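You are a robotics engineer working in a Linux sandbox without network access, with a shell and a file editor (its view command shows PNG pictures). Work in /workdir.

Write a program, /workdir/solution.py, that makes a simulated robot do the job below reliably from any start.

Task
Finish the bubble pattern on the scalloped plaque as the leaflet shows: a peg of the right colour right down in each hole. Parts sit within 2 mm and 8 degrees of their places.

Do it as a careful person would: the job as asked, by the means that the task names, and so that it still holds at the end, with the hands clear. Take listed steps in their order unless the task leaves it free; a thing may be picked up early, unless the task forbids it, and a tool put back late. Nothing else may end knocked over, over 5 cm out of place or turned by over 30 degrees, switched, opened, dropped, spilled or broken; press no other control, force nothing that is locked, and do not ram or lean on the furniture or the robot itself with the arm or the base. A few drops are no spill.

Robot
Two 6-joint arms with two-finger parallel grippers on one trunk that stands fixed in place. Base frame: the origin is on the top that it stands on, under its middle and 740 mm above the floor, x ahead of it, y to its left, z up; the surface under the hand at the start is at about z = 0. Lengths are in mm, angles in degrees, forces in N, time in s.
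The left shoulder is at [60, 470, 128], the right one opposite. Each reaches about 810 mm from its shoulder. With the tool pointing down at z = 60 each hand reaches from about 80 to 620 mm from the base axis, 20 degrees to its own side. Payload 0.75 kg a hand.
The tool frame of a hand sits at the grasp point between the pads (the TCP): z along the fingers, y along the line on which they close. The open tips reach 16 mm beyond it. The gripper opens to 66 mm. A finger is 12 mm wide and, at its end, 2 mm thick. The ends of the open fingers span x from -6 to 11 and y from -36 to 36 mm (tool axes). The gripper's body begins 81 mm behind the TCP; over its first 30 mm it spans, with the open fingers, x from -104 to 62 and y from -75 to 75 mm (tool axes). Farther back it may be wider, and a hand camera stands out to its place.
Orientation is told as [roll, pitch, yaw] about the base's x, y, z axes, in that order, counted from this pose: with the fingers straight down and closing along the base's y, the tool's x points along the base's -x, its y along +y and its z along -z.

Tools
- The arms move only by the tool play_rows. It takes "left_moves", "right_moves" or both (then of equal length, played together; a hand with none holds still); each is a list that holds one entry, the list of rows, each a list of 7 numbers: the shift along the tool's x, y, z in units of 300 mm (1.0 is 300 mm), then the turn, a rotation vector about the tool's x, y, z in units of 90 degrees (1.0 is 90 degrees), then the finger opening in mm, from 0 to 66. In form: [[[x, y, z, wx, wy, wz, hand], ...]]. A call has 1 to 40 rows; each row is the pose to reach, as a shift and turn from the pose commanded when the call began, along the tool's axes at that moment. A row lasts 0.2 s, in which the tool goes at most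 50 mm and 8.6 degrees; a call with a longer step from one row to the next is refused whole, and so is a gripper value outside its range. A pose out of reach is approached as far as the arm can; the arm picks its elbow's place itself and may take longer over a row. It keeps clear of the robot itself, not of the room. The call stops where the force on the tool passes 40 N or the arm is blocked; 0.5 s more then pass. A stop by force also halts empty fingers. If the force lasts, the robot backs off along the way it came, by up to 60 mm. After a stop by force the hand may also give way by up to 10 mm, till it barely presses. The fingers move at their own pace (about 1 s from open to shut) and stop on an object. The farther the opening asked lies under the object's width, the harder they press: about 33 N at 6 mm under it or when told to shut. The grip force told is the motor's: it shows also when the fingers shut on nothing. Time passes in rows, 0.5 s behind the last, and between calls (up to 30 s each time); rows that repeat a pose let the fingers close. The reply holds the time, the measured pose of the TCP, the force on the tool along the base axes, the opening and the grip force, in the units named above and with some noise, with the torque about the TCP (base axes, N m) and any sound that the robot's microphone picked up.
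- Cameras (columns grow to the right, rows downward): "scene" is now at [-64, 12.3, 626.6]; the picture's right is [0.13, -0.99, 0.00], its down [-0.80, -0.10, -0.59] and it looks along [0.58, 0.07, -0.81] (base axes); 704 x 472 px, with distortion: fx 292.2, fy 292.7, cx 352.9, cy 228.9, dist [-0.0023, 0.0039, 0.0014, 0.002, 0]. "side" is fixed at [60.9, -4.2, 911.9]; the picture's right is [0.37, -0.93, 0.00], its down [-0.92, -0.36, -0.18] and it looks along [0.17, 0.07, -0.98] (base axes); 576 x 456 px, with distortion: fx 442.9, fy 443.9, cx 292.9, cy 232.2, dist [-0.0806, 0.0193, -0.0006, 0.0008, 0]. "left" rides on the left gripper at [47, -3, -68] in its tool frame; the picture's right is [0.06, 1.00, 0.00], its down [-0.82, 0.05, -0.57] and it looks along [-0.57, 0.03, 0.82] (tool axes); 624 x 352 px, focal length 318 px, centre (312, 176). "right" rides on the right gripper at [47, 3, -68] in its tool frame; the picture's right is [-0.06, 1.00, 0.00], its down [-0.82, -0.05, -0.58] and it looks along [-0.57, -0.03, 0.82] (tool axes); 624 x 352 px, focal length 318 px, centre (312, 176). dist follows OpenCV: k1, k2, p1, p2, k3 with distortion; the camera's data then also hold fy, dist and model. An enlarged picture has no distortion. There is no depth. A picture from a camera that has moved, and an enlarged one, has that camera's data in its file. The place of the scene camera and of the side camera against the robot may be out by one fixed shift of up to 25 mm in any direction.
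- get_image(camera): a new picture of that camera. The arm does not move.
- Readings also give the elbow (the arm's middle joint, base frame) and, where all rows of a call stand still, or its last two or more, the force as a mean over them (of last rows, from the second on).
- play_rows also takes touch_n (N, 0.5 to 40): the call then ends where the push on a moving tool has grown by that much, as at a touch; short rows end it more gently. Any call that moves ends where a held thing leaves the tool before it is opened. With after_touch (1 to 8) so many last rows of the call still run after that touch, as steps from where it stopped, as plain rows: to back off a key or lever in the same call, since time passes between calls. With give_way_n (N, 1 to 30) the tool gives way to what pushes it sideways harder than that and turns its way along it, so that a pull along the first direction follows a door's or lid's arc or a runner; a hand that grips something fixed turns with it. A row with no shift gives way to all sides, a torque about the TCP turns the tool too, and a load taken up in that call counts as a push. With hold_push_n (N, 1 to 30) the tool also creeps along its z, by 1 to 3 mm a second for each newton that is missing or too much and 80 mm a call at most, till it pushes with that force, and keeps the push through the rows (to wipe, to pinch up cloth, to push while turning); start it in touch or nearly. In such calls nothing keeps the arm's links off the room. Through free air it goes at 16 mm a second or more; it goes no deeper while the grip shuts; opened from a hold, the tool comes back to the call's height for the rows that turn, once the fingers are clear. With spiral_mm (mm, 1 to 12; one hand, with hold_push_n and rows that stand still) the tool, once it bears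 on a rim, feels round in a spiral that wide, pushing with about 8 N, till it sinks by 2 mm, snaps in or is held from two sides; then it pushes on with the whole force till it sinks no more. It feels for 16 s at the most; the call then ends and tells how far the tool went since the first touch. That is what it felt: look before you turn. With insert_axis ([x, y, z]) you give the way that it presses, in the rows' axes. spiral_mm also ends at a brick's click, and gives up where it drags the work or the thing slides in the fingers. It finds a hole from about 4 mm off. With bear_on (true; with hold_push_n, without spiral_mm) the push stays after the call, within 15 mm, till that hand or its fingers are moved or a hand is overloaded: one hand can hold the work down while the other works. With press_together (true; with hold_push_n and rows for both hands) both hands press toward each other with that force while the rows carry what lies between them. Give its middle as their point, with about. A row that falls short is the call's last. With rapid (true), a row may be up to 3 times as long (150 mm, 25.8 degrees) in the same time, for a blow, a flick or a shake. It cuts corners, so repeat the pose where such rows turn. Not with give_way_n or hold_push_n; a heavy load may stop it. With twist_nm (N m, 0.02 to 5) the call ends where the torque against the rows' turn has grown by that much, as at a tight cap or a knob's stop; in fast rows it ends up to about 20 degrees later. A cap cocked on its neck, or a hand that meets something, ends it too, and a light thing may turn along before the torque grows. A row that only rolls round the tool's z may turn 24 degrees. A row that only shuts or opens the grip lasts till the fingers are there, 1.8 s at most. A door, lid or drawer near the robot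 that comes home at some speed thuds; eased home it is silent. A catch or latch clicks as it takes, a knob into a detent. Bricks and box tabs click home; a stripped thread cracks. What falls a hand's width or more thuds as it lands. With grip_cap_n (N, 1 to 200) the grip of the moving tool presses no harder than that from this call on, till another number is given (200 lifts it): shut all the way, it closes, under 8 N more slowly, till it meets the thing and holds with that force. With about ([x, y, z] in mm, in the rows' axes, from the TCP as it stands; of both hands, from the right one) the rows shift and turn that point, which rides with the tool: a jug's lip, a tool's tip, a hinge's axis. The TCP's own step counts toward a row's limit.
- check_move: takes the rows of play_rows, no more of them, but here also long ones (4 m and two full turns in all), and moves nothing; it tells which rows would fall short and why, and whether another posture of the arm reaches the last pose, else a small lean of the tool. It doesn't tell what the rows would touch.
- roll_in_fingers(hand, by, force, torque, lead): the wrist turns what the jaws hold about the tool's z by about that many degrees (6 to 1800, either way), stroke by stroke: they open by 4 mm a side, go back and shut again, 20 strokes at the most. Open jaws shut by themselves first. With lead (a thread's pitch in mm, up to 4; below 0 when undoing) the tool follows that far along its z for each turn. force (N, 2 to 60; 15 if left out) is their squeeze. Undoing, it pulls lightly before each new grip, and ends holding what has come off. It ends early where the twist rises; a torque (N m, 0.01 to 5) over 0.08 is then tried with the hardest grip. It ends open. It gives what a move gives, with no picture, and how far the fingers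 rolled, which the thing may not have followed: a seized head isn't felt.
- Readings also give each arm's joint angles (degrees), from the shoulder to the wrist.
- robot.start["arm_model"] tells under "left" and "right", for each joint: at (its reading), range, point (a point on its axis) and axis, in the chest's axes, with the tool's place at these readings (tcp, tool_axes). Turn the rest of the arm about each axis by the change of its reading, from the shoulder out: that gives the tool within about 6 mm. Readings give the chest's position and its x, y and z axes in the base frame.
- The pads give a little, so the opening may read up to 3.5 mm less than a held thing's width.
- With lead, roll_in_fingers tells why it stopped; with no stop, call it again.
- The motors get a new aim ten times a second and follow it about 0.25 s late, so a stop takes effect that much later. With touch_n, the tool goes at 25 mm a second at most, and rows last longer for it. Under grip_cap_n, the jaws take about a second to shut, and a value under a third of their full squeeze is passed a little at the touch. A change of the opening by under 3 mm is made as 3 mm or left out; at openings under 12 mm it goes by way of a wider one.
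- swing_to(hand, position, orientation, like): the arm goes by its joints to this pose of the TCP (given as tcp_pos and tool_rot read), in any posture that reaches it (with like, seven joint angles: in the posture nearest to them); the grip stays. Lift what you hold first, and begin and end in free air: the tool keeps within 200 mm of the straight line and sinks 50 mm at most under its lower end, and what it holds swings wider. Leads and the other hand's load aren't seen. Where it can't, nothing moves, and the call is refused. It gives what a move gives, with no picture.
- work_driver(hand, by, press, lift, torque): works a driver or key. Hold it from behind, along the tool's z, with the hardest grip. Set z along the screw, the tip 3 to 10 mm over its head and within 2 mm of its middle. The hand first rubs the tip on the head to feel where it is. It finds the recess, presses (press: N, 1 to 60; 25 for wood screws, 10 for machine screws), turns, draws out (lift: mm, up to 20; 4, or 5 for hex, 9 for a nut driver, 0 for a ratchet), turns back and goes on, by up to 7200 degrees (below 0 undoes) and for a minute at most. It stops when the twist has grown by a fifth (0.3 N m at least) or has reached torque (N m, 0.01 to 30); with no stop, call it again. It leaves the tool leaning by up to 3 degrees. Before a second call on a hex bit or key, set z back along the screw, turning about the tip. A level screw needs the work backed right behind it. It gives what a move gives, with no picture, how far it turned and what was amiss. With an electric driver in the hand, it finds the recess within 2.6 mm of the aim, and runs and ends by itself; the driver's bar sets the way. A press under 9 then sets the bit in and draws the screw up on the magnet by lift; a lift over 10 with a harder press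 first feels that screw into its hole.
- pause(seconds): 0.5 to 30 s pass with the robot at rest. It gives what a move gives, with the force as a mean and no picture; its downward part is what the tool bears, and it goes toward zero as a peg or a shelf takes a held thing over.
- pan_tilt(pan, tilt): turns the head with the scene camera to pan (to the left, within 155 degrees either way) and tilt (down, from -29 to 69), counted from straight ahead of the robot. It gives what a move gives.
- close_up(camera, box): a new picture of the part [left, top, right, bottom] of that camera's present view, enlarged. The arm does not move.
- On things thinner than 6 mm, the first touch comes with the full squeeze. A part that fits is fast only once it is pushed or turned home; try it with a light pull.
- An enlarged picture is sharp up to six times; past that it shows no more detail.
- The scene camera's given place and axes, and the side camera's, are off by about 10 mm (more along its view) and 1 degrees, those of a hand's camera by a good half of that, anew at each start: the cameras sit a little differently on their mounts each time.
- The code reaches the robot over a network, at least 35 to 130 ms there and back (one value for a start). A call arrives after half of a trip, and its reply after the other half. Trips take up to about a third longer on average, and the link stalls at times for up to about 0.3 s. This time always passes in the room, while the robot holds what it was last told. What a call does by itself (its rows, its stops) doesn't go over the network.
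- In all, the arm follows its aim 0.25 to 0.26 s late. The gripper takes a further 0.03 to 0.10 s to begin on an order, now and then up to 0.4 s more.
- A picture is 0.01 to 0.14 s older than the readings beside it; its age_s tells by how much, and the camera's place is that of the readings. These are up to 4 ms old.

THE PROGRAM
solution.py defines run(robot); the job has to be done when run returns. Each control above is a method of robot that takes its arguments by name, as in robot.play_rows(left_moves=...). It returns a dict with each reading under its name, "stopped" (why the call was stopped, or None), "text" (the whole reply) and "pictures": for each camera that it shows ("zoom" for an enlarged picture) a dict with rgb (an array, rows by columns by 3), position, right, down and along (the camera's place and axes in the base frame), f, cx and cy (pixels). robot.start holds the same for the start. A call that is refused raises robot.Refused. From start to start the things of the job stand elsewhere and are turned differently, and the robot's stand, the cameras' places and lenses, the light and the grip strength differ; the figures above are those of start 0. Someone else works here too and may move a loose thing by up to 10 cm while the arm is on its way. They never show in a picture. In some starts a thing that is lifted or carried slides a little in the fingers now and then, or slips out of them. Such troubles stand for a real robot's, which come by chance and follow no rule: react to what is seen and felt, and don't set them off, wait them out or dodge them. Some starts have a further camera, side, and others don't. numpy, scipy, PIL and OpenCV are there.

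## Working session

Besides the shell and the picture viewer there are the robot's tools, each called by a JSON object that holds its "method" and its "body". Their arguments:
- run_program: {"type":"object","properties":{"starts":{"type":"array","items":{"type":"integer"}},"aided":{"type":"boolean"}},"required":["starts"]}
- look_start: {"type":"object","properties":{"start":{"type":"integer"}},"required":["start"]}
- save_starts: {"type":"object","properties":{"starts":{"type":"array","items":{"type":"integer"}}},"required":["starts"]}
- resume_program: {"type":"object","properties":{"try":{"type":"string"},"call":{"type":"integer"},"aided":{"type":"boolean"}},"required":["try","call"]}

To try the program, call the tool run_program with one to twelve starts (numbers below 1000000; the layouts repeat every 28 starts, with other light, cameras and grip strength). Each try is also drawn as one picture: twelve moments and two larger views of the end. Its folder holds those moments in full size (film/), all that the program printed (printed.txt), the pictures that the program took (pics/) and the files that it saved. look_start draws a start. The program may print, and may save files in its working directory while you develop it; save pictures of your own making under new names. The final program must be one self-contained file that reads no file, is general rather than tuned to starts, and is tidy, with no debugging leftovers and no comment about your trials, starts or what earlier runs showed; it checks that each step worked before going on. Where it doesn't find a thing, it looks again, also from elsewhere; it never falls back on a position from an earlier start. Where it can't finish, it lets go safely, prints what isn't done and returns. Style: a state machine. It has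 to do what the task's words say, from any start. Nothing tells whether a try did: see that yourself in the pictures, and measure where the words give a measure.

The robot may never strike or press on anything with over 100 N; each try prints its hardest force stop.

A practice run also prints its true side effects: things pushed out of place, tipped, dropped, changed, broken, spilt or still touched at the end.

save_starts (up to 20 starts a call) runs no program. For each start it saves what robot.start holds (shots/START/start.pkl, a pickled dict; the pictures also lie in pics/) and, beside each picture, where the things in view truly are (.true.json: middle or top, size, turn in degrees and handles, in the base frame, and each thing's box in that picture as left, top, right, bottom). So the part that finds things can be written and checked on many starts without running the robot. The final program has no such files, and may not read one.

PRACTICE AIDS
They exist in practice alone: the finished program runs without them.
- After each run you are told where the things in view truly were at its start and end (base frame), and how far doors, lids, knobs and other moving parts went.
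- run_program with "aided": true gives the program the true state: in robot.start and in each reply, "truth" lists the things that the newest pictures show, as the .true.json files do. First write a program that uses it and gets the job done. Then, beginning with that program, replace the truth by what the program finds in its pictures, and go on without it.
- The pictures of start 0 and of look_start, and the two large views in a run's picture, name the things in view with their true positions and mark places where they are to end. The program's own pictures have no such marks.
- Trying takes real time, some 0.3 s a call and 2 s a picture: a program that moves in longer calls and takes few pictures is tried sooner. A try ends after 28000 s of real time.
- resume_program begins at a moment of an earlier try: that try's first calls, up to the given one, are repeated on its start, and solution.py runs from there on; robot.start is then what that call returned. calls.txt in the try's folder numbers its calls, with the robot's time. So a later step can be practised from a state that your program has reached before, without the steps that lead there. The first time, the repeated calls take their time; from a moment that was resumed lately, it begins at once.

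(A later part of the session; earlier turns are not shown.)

```bash
cd /workdir; ls; ls dev src runs; cat src/a_geom.py
```

```text
dev
pics
runs
shots
solution.py
src
start0
dev:
M0.npy
a.png
a1.py
a10.py
a2.py
a3.py
a4.py
a5.py
a6.py
a7.py
a8.py
a9.py
kin.py
lib0.py
lib1.py
m.py
mont.py
mont0.png
mont1.png
mont2.png
mont3.png
mont4.png
t.py
t1.py
views.pkl
views2.pkl
vis0.py

runs:
002_start1
004_start0
005_start0
006_start0
006_start16
006_start4
007_start0
008_start0
009_start0

src:
a_geom.py
import itertools

import cv2
import numpy as np
from scipy import ndimage
from scipy.optimize import least_squares
from scipy.spatial.transform import Rotation

# ---------------------------------------------------------------- geometry

UP = np.array([0.0, 0.0, 1.0])
TOOL_DOWN = np.diag([-1.0, 1.0, -1.0])


def unit(v):
    return np.asarray(v, float) / max(np.linalg.norm(v), 1e-9)


def rot_y(deg):
    c, s = np.cos(np.radians(deg)), np.sin(np.radians(deg))
    return np.array([[c, 0, s], [0, 1, 0], [-s, 0, c]])


def rot_z(deg):
    c, s = np.cos(np.radians(deg)), np.sin(np.radians(deg))
    return np.array([[c, -s, 0], [s, c, 0], [0, 0, 1]])


def rot_vec(deg):
    """Rotation matrix of a rotation vector given in degrees."""
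    return cv2.Rodrigues(np.radians(np.asarray(deg, float)))[0]


def vec_of(rot):
    """Rotation vector, in degrees, of a rotation matrix."""
    return Rotation.from_matrix(rot).as_rotvec(degrees=True)


def wrap(deg):
    return (deg + 180.0) % 360.0 - 180.0


def bearing(v):
    return float(np.degrees(np.arctan2(v[1], v[0])))


def angle_between(a, b):
    return float(np.degrees(np.arccos(np.clip(unit(a) @ unit(b), -1, 1))))


def tool_axes(heading, lean=0.0):
    """Tool pointing down with its camera looking along `heading`; `lean` swings the tips that way."""
    return rot_z(heading) @ rot_y(-lean) @ TOOL_DOWN


class Pose:
    """A rigid frame: `rot` holds its axes as columns and `pos` is its origin."""

    def __init__(self, rot, pos):
        self.rot, self.pos = np.asarray(rot, float), np.asarray(pos, float)

    def __matmul__(self, other):
        if isinstance(other, Pose):
            return Pose(self.rot @ other.rot, self.rot @ other.pos + self.pos)
        return np.asarray(other, float) @ self.rot.T + self.pos

    def inverse(self):
        return Pose(self.rot.T, -self.rot.T @ self.pos)

    def shifted(self, by):
        return Pose(self.rot, self.pos + by)

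    def nudged(self, step):
        """The frame turned by step[:3] (degrees) and shifted by step[3:], both in its own axes."""
        return self @ Pose(rot_vec(step[:3]), step[3:])

    def towards(self, other, part):
        turn = vec_of(self.rot.T @ other.rot)
        return Pose(self.rot @ rot_vec(turn * part), self.pos + (other.pos - self.pos) * part)


class View:
    """A picture with its pinhole camera."""

    def __init__(self, picture):
        self.rgb = picture["rgb"]
        self.focal = np.array([picture["f"], picture.get("fy", picture["f"])], float)
        self.centre = np.array([picture["cx"], picture["cy"]], float) - 0.5
        axes = np.array([picture["right"], picture["down"], picture["along"]], float).T
        self.told = Pose(Rotation.from_matrix(axes).as_matrix(), picture["position"])
        self.pose = self.told

    def project(self, points, pose=None):
        pose = pose or self.pose
        local = (np.asarray(points, float) - pose.pos) @ pose.rot
        return local[..., :2] / np.maximum(local[..., 2:], 1.0) * self.focal + self.centre

    def depth(self, points, pose=None):
        pose = pose or self.pose
        return (np.asarray(points, float) - pose.pos) @ pose.rot[:, 2]

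    def rays(self, pixels, pose=None):
        flat = (np.asarray(pixels, float) - self.centre) / self.focal
        return np.concatenate([flat, np.ones_like(flat[..., :1])], -1) @ (pose or self.pose).rot.T

    def on_level(self, pixels, z, pose=None):
        pose = pose or self.pose
        rays = self.rays(pixels, pose)
        return pose.pos + rays * ((z - pose.pos[2]) / np.minimum(rays[..., 2:], -1e-3))

    def shows(self, pixels, margin=0):
        height, width = self.rgb.shape[:2]
        u, v = pixels[..., 0], pixels[..., 1]
        return (u >= margin) & (u <= width - 1 - margin) & (v >= margin) & (v <= height - 1 - margin)


class Kinematics:
    """Closed-form model of one arm, sized from the robot's own description of it."""

    def __init__(self, start, side):
        model = start["arm_model"][side]
        used = [0, 1, 3, 4, 5, 6]
        points, at = np.array(model["point"])[used], np.array(model["at"])[used]
        mirror = float(np.sign(model["axis"][0][2]))
        self.signs = np.array([mirror, 1, 1, mirror, 1, mirror])
        self.limits = np.array(model["range"], float)[used]
        self.shoulder = points[1] + UP * start["chest position"][2]
        upper = rot_z(-mirror * at[0]) @ (points[2] - points[1])
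        self.upper = np.linalg.norm(upper)
        self.crank = np.degrees(np.arctan2(upper[0], upper[2])) - at[1]
        self.fore = np.linalg.norm(points[4] - points[2])
        self.hand = np.linalg.norm(np.array(model["tcp"]) - points[4])

    def links(self, q):
        """Elbow, wrist and tool pose at the joint angles q."""
        a = q * self.signs
        waist = rot_z(a[0])
        elbow = self.shoulder + waist @ rot_y(a[1] + self.crank)[:, 2] * self.upper
        fore = waist @ rot_y(a[1] + a[2])
        wrist = elbow + fore[:, 2] * self.fore
        tool = fore @ rot_z(a[3]) @ rot_y(a[4]) @ rot_z(a[5])
        return elbow, wrist, Pose(tool, wrist + tool[:, 2] * self.hand)

    def forward(self, q):
        return self.links(q)[2]

    def inverse(self, pose, flipped=False):
        """Elbow-up joint angles for a tool pose, or None where the wrist is out of reach."""
        reach = pose.pos - pose.rot[:, 2] * self.hand - self.shoulder
        span = np.linalg.norm(reach)
        bend = (span ** 2 - self.upper ** 2 - self.fore ** 2) / (2 * self.upper * self.fore)
        if abs(bend) > 1:
            return None
        bend = np.arccos(bend)
        rise = np.arctan2(np.hypot(*reach[:2]), reach[2])
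        rise -= np.arctan2(self.fore * np.sin(bend), self.upper + self.fore * np.cos(bend))
        waist, rise, bend = bearing(reach), np.degrees(rise), np.degrees(bend)
        rest = (rot_z(waist) @ rot_y(rise + bend)).T @ pose.rot
        way = -1.0 if flipped else 1.0
        pitch = way * np.degrees(np.arccos(np.clip(rest[2, 2], -1, 1)))
        roll = bearing(way * rest[:2, 2])
        spin = bearing((-way * rest[2, 0], way * rest[2, 1]))
        return np.array([waist, rise - self.crank, bend + self.crank, roll, pitch, spin]) * self.signs

    def jacobian(self, q):
        """Shift (mm) and turn (degrees) of the tool for one degree at each joint."""
        here = self.forward(q)
        moved = [self.forward(q + step * 0.01) for step in np.eye(6)]
        return np.array([np.r_[m.pos - here.pos, vec_of(m.rot @ here.rot.T)] for m in moved]).T / 0.01
```

```bash
cd /workdir; cat dev/lib1.py; cat dev/vis0.py; cat dev/t.py; cat dev/mont.py
```

```text
import numpy as np
from scipy.spatial.transform import Rotation as Rot
R0=np.diag([-1.,1,-1])
def rpy2R(r): return Rot.from_euler('xyz',r,degrees=True).as_matrix()@R0
def R2rpy(R): return Rot.from_matrix(R@R0).as_euler('xyz',degrees=True)
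def expm(w):
    t=np.sqrt(w@w)
    K=np.array([[0,-w[2],w[1]],[w[2],0,-w[0]],[-w[1],w[0],0]])
    if t<1e-9: return np.eye(3)+K
    return np.eye(3)+np.sin(t)/t*K+(1-np.cos(t))/t**2*K@K
def logm(R): return Rot.from_matrix(R).as_rotvec()
JI=[0,1,3,4,5,6]
class Kin:
    def __init__(s,start,name):
        m=start['arm_model'][name]; c=np.array(start['chest position'],float)
        s.at=np.array(m['at'])[JI]; s.pt=np.array(m['point'])[JI]+[0,0,c[2]]; s.ax=np.array(m['axis'])[JI]; s.ax/=np.linalg.norm(s.ax,axis=1)[:,None]
        s.rng=np.array(m['range'])[JI]
        s.tcp=np.array(m['tcp'])+[0,0,c[2]]; s.R=Rot.from_matrix(np.array(m['tool_axes']).T).as_matrix()
    def chain(s,q):
        R=np.eye(3); t=np.zeros(3); A=[];P=[]
        for a,p,d in zip(s.ax,s.pt,np.radians(q-s.at)):
            A.append(R@a); P.append(R@p+t)
            E=expm(a*d); t=t+R@(p-E@p); R=R@E
        return R@s.tcp+t,R@s.R,np.array(A),np.array(P)
    def fk(s,q): return s.chain(q)[:2]
    def jac(s,q):
        p,R,A,P=s.chain(q); return np.vstack([np.cross(A,p-P).T,A.T])*np.pi/180
    def ik(s,p,R,q):
        q=np.array(q,float)
        for _ in range(30):
            p1,R1,A,P=s.chain(q); e=np.r_[p-p1,logm(R@R1.T)]
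            J=np.vstack([np.cross(A,p1-P).T,A.T])*np.pi/180
            d=np.linalg.solve(J,e); m=np.abs(d).max(); q+=d*min(1,20/max(m,1e-9))
            if m<1e-5: break
        return q
import numpy as np, pickle
from scipy.spatial.transform import Rotation as Rot
R0=np.diag([-1.,1,-1])
def rpy2R(r): return Rot.from_euler('xyz',r,degrees=True).as_matrix()@R0
def R2rpy(R): return Rot.from_matrix(R@R0).as_euler('xyz',degrees=True)
LOG=[]
class Arm:
    def __init__(s,robot,name):
        s.r=robot; s.n=name; s.g=66; s.last=robot.start
        s.p=np.array(s.last[name+'_tcp_pos']); s.R=rpy2R(s.last[name+'_tool_rot'])
    def log(s,tag,r):
        s.last=r
        d={k:v for k,v in r.items() if k!='pictures'}; d['tag']=tag; d['hand']=s.n; d['cmd_p']=s.p.copy(); d['cmd_R']=s.R.copy(); d['pics']={k:dict(v) for k,v in r['pictures'].items()}
        LOG.append(d); return r
    def swing(s,p,rpy,tag='swing'):
        r=s.r.swing_to(hand=s.n,position=[float(v) for v in p],orientation=[float(v) for v in rpy]); s.p=np.array(p,float); s.R=rpy2R(rpy); return s.log(tag,r)
    def rows(s,poses,tag='rows',**kw):
        rows=[]
        for p,R,g in poses:
            rows.append([float(v) for v in np.r_[s.R.T@(p-s.p)/300, Rot.from_matrix(s.R.T@R).as_rotvec(degrees=True)/90,g]])
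        r=s.r.play_rows(**{s.n+'_moves':[rows]},**kw); s.p=np.array(p,float); s.R=R; s.g=g
        return s.log(tag,r)
    def path(s,p,R=None,g=None,step=35,p0=None,Rs=None):
        R=s.R if R is None else R; g=s.g if g is None else g; p=np.array(p,float)
        p0=s.p if p0 is None else p0; Rs=s.R if Rs is None else Rs
        w=Rot.from_matrix(Rs.T@R).as_rotvec()
        n=max(1,int(np.ceil(np.linalg.norm(p-p0)/step)),int(np.ceil(np.degrees(np.linalg.norm(w))/8)))
        return [(p0+(p-p0)*k/n,Rs@Rot.from_rotvec(w*k/n).as_matrix(),g) for k in range(1,n+1)]
    def go(s,p,R=None,g=None,step=35,hold=0,tag='go',**kw):
        P=s.path(p,R,g,step); return s.rows(P+[P[-1]]*hold,tag,**kw)
    def pos(s): return np.array(s.last[s.n+'_tcp_pos'])
    def rot(s): return np.array(s.last[s.n+'_tool_rot'])
    def q(s): return np.array(s.last[s.n+'_joint angles'])
    def f(s): return np.array(s.last[s.n+'_wrist_force'])
    def pic(s,tag='pic'): return s.log(tag,s.r.get_image(camera=s.n))
    def show(s,t=''): print(t,'t',s.last['t'],'cmd',s.p.round(1),'err',(s.pos()-s.p).round(1),'rot',s.rot(),'q',s.q(),'F',s.f(),'w',s.last[s.n+'_gripper_width'],s.last[s.n+'_grasp_force'],s.last['stopped'])
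def save(robot):
    pickle.dump({'start':robot.start,'log':LOG},open('log.pkl','wb'))
np.set_printoptions(precision=2,suppress=True,linewidth=200)
def readq(K,d,h):
    q0=np.array(d[h+'_joint angles'])[JI]; p,R=K.fk(q0); J=K.jac(q0)
    e=np.r_[np.array(d[h+'_tcp_pos'])-p,logm(rpy2R(d[h+'_tool_rot'])@R.T)]
    W=np.r_[[1/0.1]*3,[1/np.radians(0.06)]*3]
    return q0+np.linalg.lstsq(np.vstack([J*W[:,None],np.eye(6)/0.04]),np.r_[e*W,np.zeros(6)],rcond=None)[0]
class JArm(Arm):
    def __init__(s,robot,name):
        super().__init__(robot,name); s.K=Kin(robot.start,name)
    def swing(s,p,rpy,tag='swing'):
        r=super().swing(p,rpy,tag); s.qc=s.K.ik(s.p,s.R,s.qr()); return r
    def qr(s): return readq(s.K,s.last,s.n)
    def jrows(s,Q,tag='j',**kw):
        r=s.rows([(*s.K.fk(q),s.g) for q in Q],tag,**kw); s.qc=np.array(Q[-1]); LOG[-1]['Q']=np.array(Q); return r
import numpy as np, cv2
from scipy import ndimage as ndi
def cam_of(p):
    R=np.array([p['right'],p['down'],p['along']],float).T
    u,_,vt=np.linalg.svd(R); return u@vt,np.array(p['position'],float),np.array([[p['f'],0,p['cx']],[0,p.get('fy',p['f']),p['cy']],[0,0,1.]])
def blobs(rgb,k=45):
    f=cv2.GaussianBlur(rgb.astype(np.float32),(0,0),0.7)+4
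    sm=cv2.GaussianBlur(f,(0,0),1.2)
    bg=cv2.morphologyEx(sm,cv2.MORPH_CLOSE,cv2.getStructuringElement(cv2.MORPH_RECT,(k,k)))
    r=f/bg; d=1-r.min(2)
    m=ndi.binary_fill_holes(d>0.36).astype(np.uint8)
    n,lab,st,cen=cv2.connectedComponentsWithStats(m,connectivity=4)
    out=[]; H,W=m.shape
    for i in range(1,n):
        x,y,w,h,a=st[i]
        if a<10 or max(w,h)>k*1.2 or x<=1 or y<=1 or x+w>=W-1 or y+h>=H-1: continue
        ys,xs=np.nonzero(lab[y:y+h,x:x+w]==i)
        C=np.cov(xs,ys)+np.eye(2)/12; ev=np.linalg.eigvalsh(C)
        fill=a/(4*np.pi*np.sqrt(ev[0]*ev[1]))
        if fill<0.96 or ev[1]>9*ev[0]: continue
        c=np.median(r[y+ys,x+xs],0)
        if c.max()<0.42 and c.max()-c.min()<0.16: t=0
        elif c[0]>0.6 and c[2]<0.6*c[0] and c[1]>0.5*c[0]: t=3
        elif c[0]<0.7*c[1]: t=1
        elif c[1]<0.8*c[2] : t=2
        else: t=-1
        out.append((cen[i][0]+0.5,cen[i][1]+0.5,t,a,*c))
    return np.array(out).reshape(-1,7)
def backproj(R,c,K,uv,z):
    d=np.c_[(uv[:,0]-K[0,2])/K[0,0],(uv[:,1]-K[1,2])/K[1,1],np.ones(len(uv))]@R.T
    return c+d*((z-c[2])/d[:,2])[:,None]
import json,glob
def truth(i):
    out={}
    for f in glob.glob(f'shots/{i}/pics/*.true.json'):
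        for t in json.load(open(f))['things']:
            out[(t['name'],tuple(t['centre']))]=t
    return list(out.values())
if __name__=='__main__':
  names=set()
  for i in range(28):
    T=truth(i)
    s=f'{i} n={sum("peg" in t["name"] for t in T)} '
    for t in T:
        names.add((t['name'],tuple(t['size'])))
        if 'peg' not in t['name']: s+=f"{t['name'][:8]}{[int(v) for v in t['centre'][:2]]}y{t['yaw']:.0f} "
        elif t['tilt']>0 or t['foot_top_z'][0]!=8: s+=f"| {t['name'][:4]}{[int(v) for v in t['centre']]}y{t['yaw']:.0f} t{t['tilt']} "
    print(s)
  print(names)
import sys, numpy as np, cv2
from PIL import Image
def mont(files,out,cols=2,w=None,label=True):
    ims=[np.array(Image.open(f).convert('RGB')) for f in files]
    if w: ims=[cv2.resize(i,(w,int(i.shape[0]*w/i.shape[1])),interpolation=cv2.INTER_AREA if w<i.shape[1] else cv2.INTER_CUBIC) for i in ims]
    H=max(i.shape[0] for i in ims); W=max(i.shape[1] for i in ims)
    rows=(len(ims)+cols-1)//cols
    o=np.zeros((rows*H,cols*W,3),np.uint8)
    for k,i in enumerate(ims):
        i=i.copy()
        if label: cv2.putText(i,files[k].split('/')[-1][:-4],(4,16),0,0.55,(0,255,255),1)
        o[k//cols*H:k//cols*H+i.shape[0],k%cols*W:k%cols*W+i.shape[1]]=i
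    Image.fromarray(o).save(out)
if __name__=='__main__':
    mont(sys.argv[4:],sys.argv[1],int(sys.argv[2]),int(sys.argv[3]) or None)
```

View /workdir/start0/pics/000_scene.png

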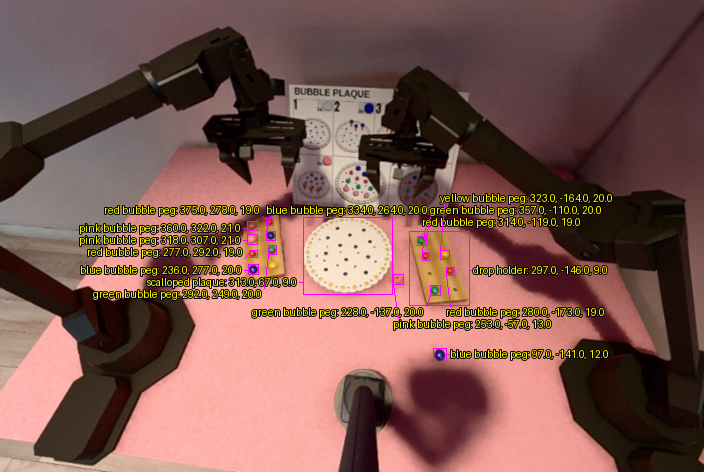

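```bash
cd /workdir; python3 dev/t.py; cat dev/a6.py; cat dev/a4.py; ls runs/004_start0/pics runs/006_start4/pics
```

```text
0 n=14 scallope[313, 67]y-82 | blue[97, -141, 12]y-123 t0 | pink[253, -57, 13]y-62 t151 drop hol[297, -146]y-78 
1 n=14 scallope[291, -27]y-92 | blue[230, -364, 12]y122 t0 | pink[145, -55, 13]y-8 t0 drop hol[319, 201]y-84 
2 n=14 scallope[209, 85]y-83 | blue[52, -191, 12]y-69 t0 | red [204, -60, 11]y-114 t0 plaque l[447, 3]y-89 
3 n=14 scallope[206, -28]y-104 | blue[123, -280, 12]y26 t0 | pink[225, -161, 13]y-64 t151 plaque l[471, -97]y-87 
4 n=14 scallope[222, 14]y-87 | blue[81, -279, 12]y158 t0 | red [200, -127, 11]y-33 t0 plaque l[500, -11]y-93 
5 n=14 scallope[218, 19]y-82 | blue[205, -295, 12]y-174 t0 plaque l[471, 0]y-92 
6 n=14 scallope[186, -91]y-103 | blue[-40, -176, 12]y175 t0 drop hol[224, -334]y-53 
7 n=14 scallope[268, 60]y-77 | blue[225, -285, 12]y10 t0 plaque l[509, 60]y-90 
8 n=14 scallope[260, 32]y-83 | blue[151, -316, 12]y-93 t0 | red [312, -120, 11]y42 t0 drop hol[240, -195]y-90 
9 n=14 scallope[215, -13]y-93 | blue[19, -162, 12]y171 t0 plaque l[495, -10]y-84 
10 n=13 scallope[300, 81]y-85 | blue[106, -178, 12]y-179 t0 | pink[342, -76, 13]y10 t0 drop hol[291, 306]y-88 drop hol[316, -151]y-91 
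11 n=14 scallope[245, -23]y-90 | blue[187, -342, 12]y74 t0 | blue[223, 145, 20]y-16 t3 plaque l[498, -33]y-88 
12 n=14 scallope[217, -51]y-88 | blue[-6, -337, 12]y133 t0 | gree[77, -15, 12]y-143 t0 plaque l[456, -15]y-91 
13 n=14 scallope[365, 72]y-85 | blue[198, -230, 12]y83 t0 | red [330, -73, 11]y-179 t0 | gree[231, 204, 9]y169 t90 drop hol[277, 299]y-99 
14 n=15 scallope[266, -86]y-89 | blue[176, -401, 12]y-65 t0 | gree[258, 53, 12]y83 t0 | pink[265, -222, 13]y1 t0 
15 n=13 scallope[224, 12]y-103 | blue[139, -335, 12]y-88 t0 plaque l[489, -21]y-96 drop hol[200, 247]y-110 
16 n=14 scallope[258, -39]y-91 | blue[139, -207, 12]y162 t0 | gree[316, 111, 12]y105 t0 drop hol[389, -262]y-76 
17 n=14 scallope[301, 59]y-89 | blue[231, -242, 12]y-37 t0 | pink[159, -4, 13]y-85 t0 drop hol[290, -145]y-90 
18 n=14 scallope[197, -59]y-83 | blue[59, -257, 12]y-128 t0 plaque l[455, -35]y-87 
19 n=14 scallope[253, -35]y157 plaque l[560, 32]y-88 
20 n=14 scallope[270, -42]y-87 | blue[156, -389, 12]y-117 t0 | red [411, -72, 11]y-37 t0 | gree[214, 119, 12]y106 t0 | pink[173, -187, 13]y-106 t0 drop hol[295, -270]y-88 
21 n=13 scallope[234, 64]y-83 | blue[86, -273, 12]y-103 t151 plaque l[488, -38]y-90 drop hol[325, 274]y-103 
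22 n=14 scallope[335, -34]y-79 | blue[286, -386, 12]y139 t0 drop hol[363, -252]y-85 
23 n=14 scallope[234, 70]y-85 | blue[76, -125, 12]y-130 t0 | pink[227, -78, 13]y-136 t0 drop hol[240, -145]y-90 
24 n=15 scallope[305, -25]y-103 | blue[152, -274, 12]y-96 t0 | red [374, -181, 11]y137 t0 | pink[331, -185, 13]y158 t0 
25 n=14 scallope[247, -67]y-89 | blue[131, -311, 12]y-174 t0 | red [236, -216, 11]y-10 t0 drop hol[254, 145]y-103 
26 n=14 scallope[264, -27]y-76 | blue[228, -373, 12]y-43 t0 drop hol[337, 205]y-72 
27 n=14 scallope[225, -40]y-92 | blue[98, -210, 12]y-18 t0 | gree[352, -239, 11]y96 t110 | pink[292, -185, 13]y-82 t0 plaque l[471, 54]y-85 
{('blue bubble peg', (21.0, 21.0, 24.0)), ('plaque leaflet', (420.0, 193.0, 265.0)), ('red bubble peg', (16.0, 16.0, 23.0)), ('drop holder', (92.0, 180.0, 18.0)), ('scalloped plaque', (214.0, 214.0, 18.0)), ('green bubble peg', (19.0, 19.0, 24.0)), ('pink bubble peg', (24.0, 24.0, 25.0)), ('yellow bubble peg', (19.0, 19.0, 24.0))}
import sys,json,pickle; sys.path.insert(0,'dev')
from vis0 import *; from kin import *
from scipy.optimize import least_squares
np.set_printoptions(precision=2,suppress=True,linewidth=200)
P,TY,V=pickle.load(open('dev/views2.pkl','rb'))
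for run in sorted({v['run'] for v in V}):
  D=pickle.load(open(f'runs/{run}/log.pkl','rb'))
  for h in('left','right'):
    W=[v for v in V if v['run']==run and v['h']==h]; K=Kin(D['start'],h)
    for v in W:
        d=v['d']; v['q']=K.ik(np.array(d[h+'_tcp_pos']),rpy2R(d[h+'_tool_rot']),np.array(d[h+'_joint angles'])[JI])
    p0,Rt=K.fk(W[0]['q']); Rm=Rt.T@W[0]['Rn']; cm=Rt.T@(W[0]['cn']-p0)
    for v in W:
        v['q']=K.ik(v['cn']-v['Rn']@Rm.T@cm,v['Rn']@Rm.T,v['q'])
        p,R,A,Pj=K.chain(v['q'])
        pts=[(Pj[1]+Pj[2])/2,(Pj[2]+Pj[4])/2,(Pj[4]+p)/2-R[:,2]*20]; ms=[0.8,0.8,0.9]
        v['g']=np.array([sum(m*np.cross(x-Pj[j],[0,0,-9.81e-3])@A[j] for k,(m,x) in enumerate(zip(ms,pts)) if j<=[1,3,5][k]) for j in range(6)])
    def model(x,v):
        p,R=K.fk(v['q']+x[:6]+x[16:22]*v['g']); Rc=R@Rm@expm(np.radians(x[6:9])); c=p+R@(cm+x[9:12])
        Rp=v['Rp']@expm(np.array([0,0,np.radians(x[14])])); tp=v['tp']+[x[12],x[13],0]
        Rv=Rp@v['R']; cv=Rp@v['c']*(1+x[15]/100)+tp
        pt=np.array([0,0,100.])
        return np.r_[(cv+Rv@pt)-(c+Rc@pt),np.degrees(logm(Rv@Rc.T))]
    for flex in (0,1):
        def res(x): return np.r_[np.concatenate([model(x,v)/[.3,.3,.3,.15,.15,.15] for v in W]),x[:6]/3,x[6:9]/1,x[9:12]/5,x[12:15]/.4,x[15]/1,x[16:22]/(1 if flex else 1e-4)]
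        s=least_squares(res,np.zeros(22),loss='soft_l1'); E=np.array([model(s.x,v) for v in W])
        print(run,h,len(W),'rms',E.std(0),'\n  dq',s.x[:6],'cam',s.x[6:12],'pl',s.x[12:16],'flex',s.x[16:22])
    if len(sys.argv)>1:
      for v,e in zip(W,E): print(v['q'].round(0),e, np.linalg.solve(K.jac(v['q']),np.r_[e[:3],np.radians(e[3:])]))
print(Rm,cm)
import sys,json,pickle; sys.path.insert(0,'dev')
from vis0 import *; from kin import *
from scipy.optimize import least_squares
np.set_printoptions(precision=2,suppress=True,linewidth=200)
M0=np.load('dev/M0.npy')
inner=M0[np.hypot(M0[:,0],M0[:,1])<90]
ang=np.radians(9.4+np.arange(22)*360/22); ang2=ang+np.pi/22
P=np.vstack([np.c_[inner[:,:2],np.where(inner[:,2]==0,0,0.7)],np.c_[96.9*np.cos(ang),96.9*np.sin(ang),np.ones(22)*1.3],np.c_[96.9*np.cos(ang2),96.9*np.sin(ang2),np.ones(22)*0.7]])
TY=np.r_[inner[:,2],[3]*22,[1]*22].astype(int)
def project(R,c,K,X):
    Y=(X-c)@R; return Y[:,:2]/Y[:,2:]*[K[0,0],K[1,1]]+K[:2,2]
def pnp(R,c,K,X,uv):
    f=lambda x:(project(R@expm(x[:3]),c+x[3:]*100,K,X)-uv).ravel()
    s=least_squares(f,np.zeros(6),loss='soft_l1',f_scale=0.7); return R@expm(s.x[:3]),c+s.x[3:]*100
def match(R,c,K,B,tol):
    u=project(R,c,K,P); z=(P-c)@R[:,2]
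    D=np.linalg.norm(u[None]-B[:,None,:2],axis=2)+1e3*(TY[None]!=B[:,2:3])+1e3*(z<20)[None]
    j=D.argmin(1); ok=D.min(1)<tol*K[0,0]/z[j]; return np.nonzero(ok)[0],j[ok]
views=[]
for run in sys.argv[1:]:
    D=pickle.load(open(f'runs/{run}/log.pkl','rb')); T=[t for t in D['start']['truth'] if 'scallop' in t['name']][0]
    Rp=expm(np.array([0,0,np.radians(T['yaw']+90)])); tp=np.array([*T['centre'][:2],18.]); last=None
    for d in D['log']:
        if 't' in d: last=d
        h=d['hand']
        if h not in d['pics']: continue
        p=d['pics'][h]; R,c,K=cam_of(p); Rn,cn=R,c; R=Rp.T@R; c=Rp.T@(c-tp)
        B=blobs(p['rgb'],61); B=B[B[:,2]>=0]
        if len(B)<6: continue
        X=backproj(R,c,K,B[:,:2],0); best=None
        for i in np.nonzero(B[:,2]==0)[0]:
            for j in np.nonzero(TY==0)[0]:
                s=P[j]-X[i]
                if np.linalg.norm(s)>35: continue
                a,b=match(R,c+s,K,B,7)
                if best is None or len(a)>best[0]: best=(len(a),s)
        if best is None or best[0]<6: continue
        c=c+best[1]
        for tol in (7,6,4,2,1.5):
            a,b=match(R,c,K,B,tol)
            if len(a)<6: break
            R,c=pnp(R,c,K,P[b],B[a,:2])
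        else:
            e=project(R,c,K,P[b])-B[a,:2]
            if len(a)>=12: views.append(dict(run=run,h=h,R=R,c=c,K=K,idx=b,uv=B[a,:2],area=B[a,3],Rn=Rn,cn=cn,Rp=Rp,tp=tp,d={k:v for k,v in last.items() if k!='pics'}))
            print(run,h,len(B),len(a),np.sqrt((e**2).mean()).round(2),'dc',Rp@c+tp-cn,'dR',np.degrees(logm(Rp@R@Rn.T)))
pickle.dump((P,TY,views),open('dev/views.pkl','wb'))
runs/004_start0/pics:
000_left.json
000_left.png
000_right.json
000_right.png
000_scene.json
000_scene.png
000_side.json
000_side.png
004_scene.json
004_scene.png
005_zoom.json
005_zoom.png
006_zoom.json
006_zoom.png
007_zoom.json
007_zoom.png
008_zoom.json
008_zoom.png
009_zoom.json
009_zoom.png
010_zoom.json
010_zoom.png
011_zoom.json
011_zoom.png
012_zoom.json
012_zoom.png

runs/006_start4/pics:
000_left.json
000_left.png
000_right.json
000_right.png
000_scene.json
000_scene.png
000_side.json
000_side.png
004_scene.json
004_scene.png
007_left.json
007_left.png
010_left.json
010_left.png
012_left.json
012_left.png
014_left.json
014_left.png
016_left.json
016_left.png
019_left.json
019_left.png
021_left.json
021_left.png
023_left.json
023_left.png
026_left.json
026_left.png
028_left.json
028_left.png
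031_left.json
031_left.png
033_left.json
033_left.png
036_left.json
036_left.png
038_left.json
038_left.png
040_left.json
040_left.png
043_left.json
043_left.png
045_left.json
045_left.png
048_left.json
048_left.png
050_left.json
050_left.png
052_left.json
052_left.png
055_left.json
055_left.png
057_left.json
057_left.png
059_left.json
059_left.png
062_left.json
062_left.png
064_left.json
064_left.png
067_left.json
067_left.png
069_left.json
069_left.png
072_left.json
072_left.png
074_left.json
074_left.png
077_left.json
077_left.png
079_left.json
079_left.png
082_left.json
082_left.png
088_right.json
088_right.png
090_right.json
090_right.png
092_right.json
092_right.png
095_right.json
095_right.png
097_right.json
097_right.png
100_right.json
100_right.png
102_right.json
102_right.png
105_right.json
105_right.png
107_right.json
107_right.png
110_right.json
110_right.png
112_right.json
112_right.png
114_right.json
114_right.png
117_right.json
117_right.png
119_right.json
119_right.png
122_right.json
122_right.png
124_right.json
124_right.png
126_right.json
126_right.png
129_right.json
129_right.png
131_right.json
131_right.png
133_right.json
133_right.png
136_right.json
136_right.png
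138_right.json
138_right.png
140_right.json
140_right.png
142_right.json
142_right.png
145_right.json
145_right.png
147_right.json
147_right.png
149_right.json
149_right.png
151_right.json
151_right.png
154_right.json
154_right.png
156_right.json
156_right.png
158_right.json
158_right.png
161_right.json
161_right.png
```

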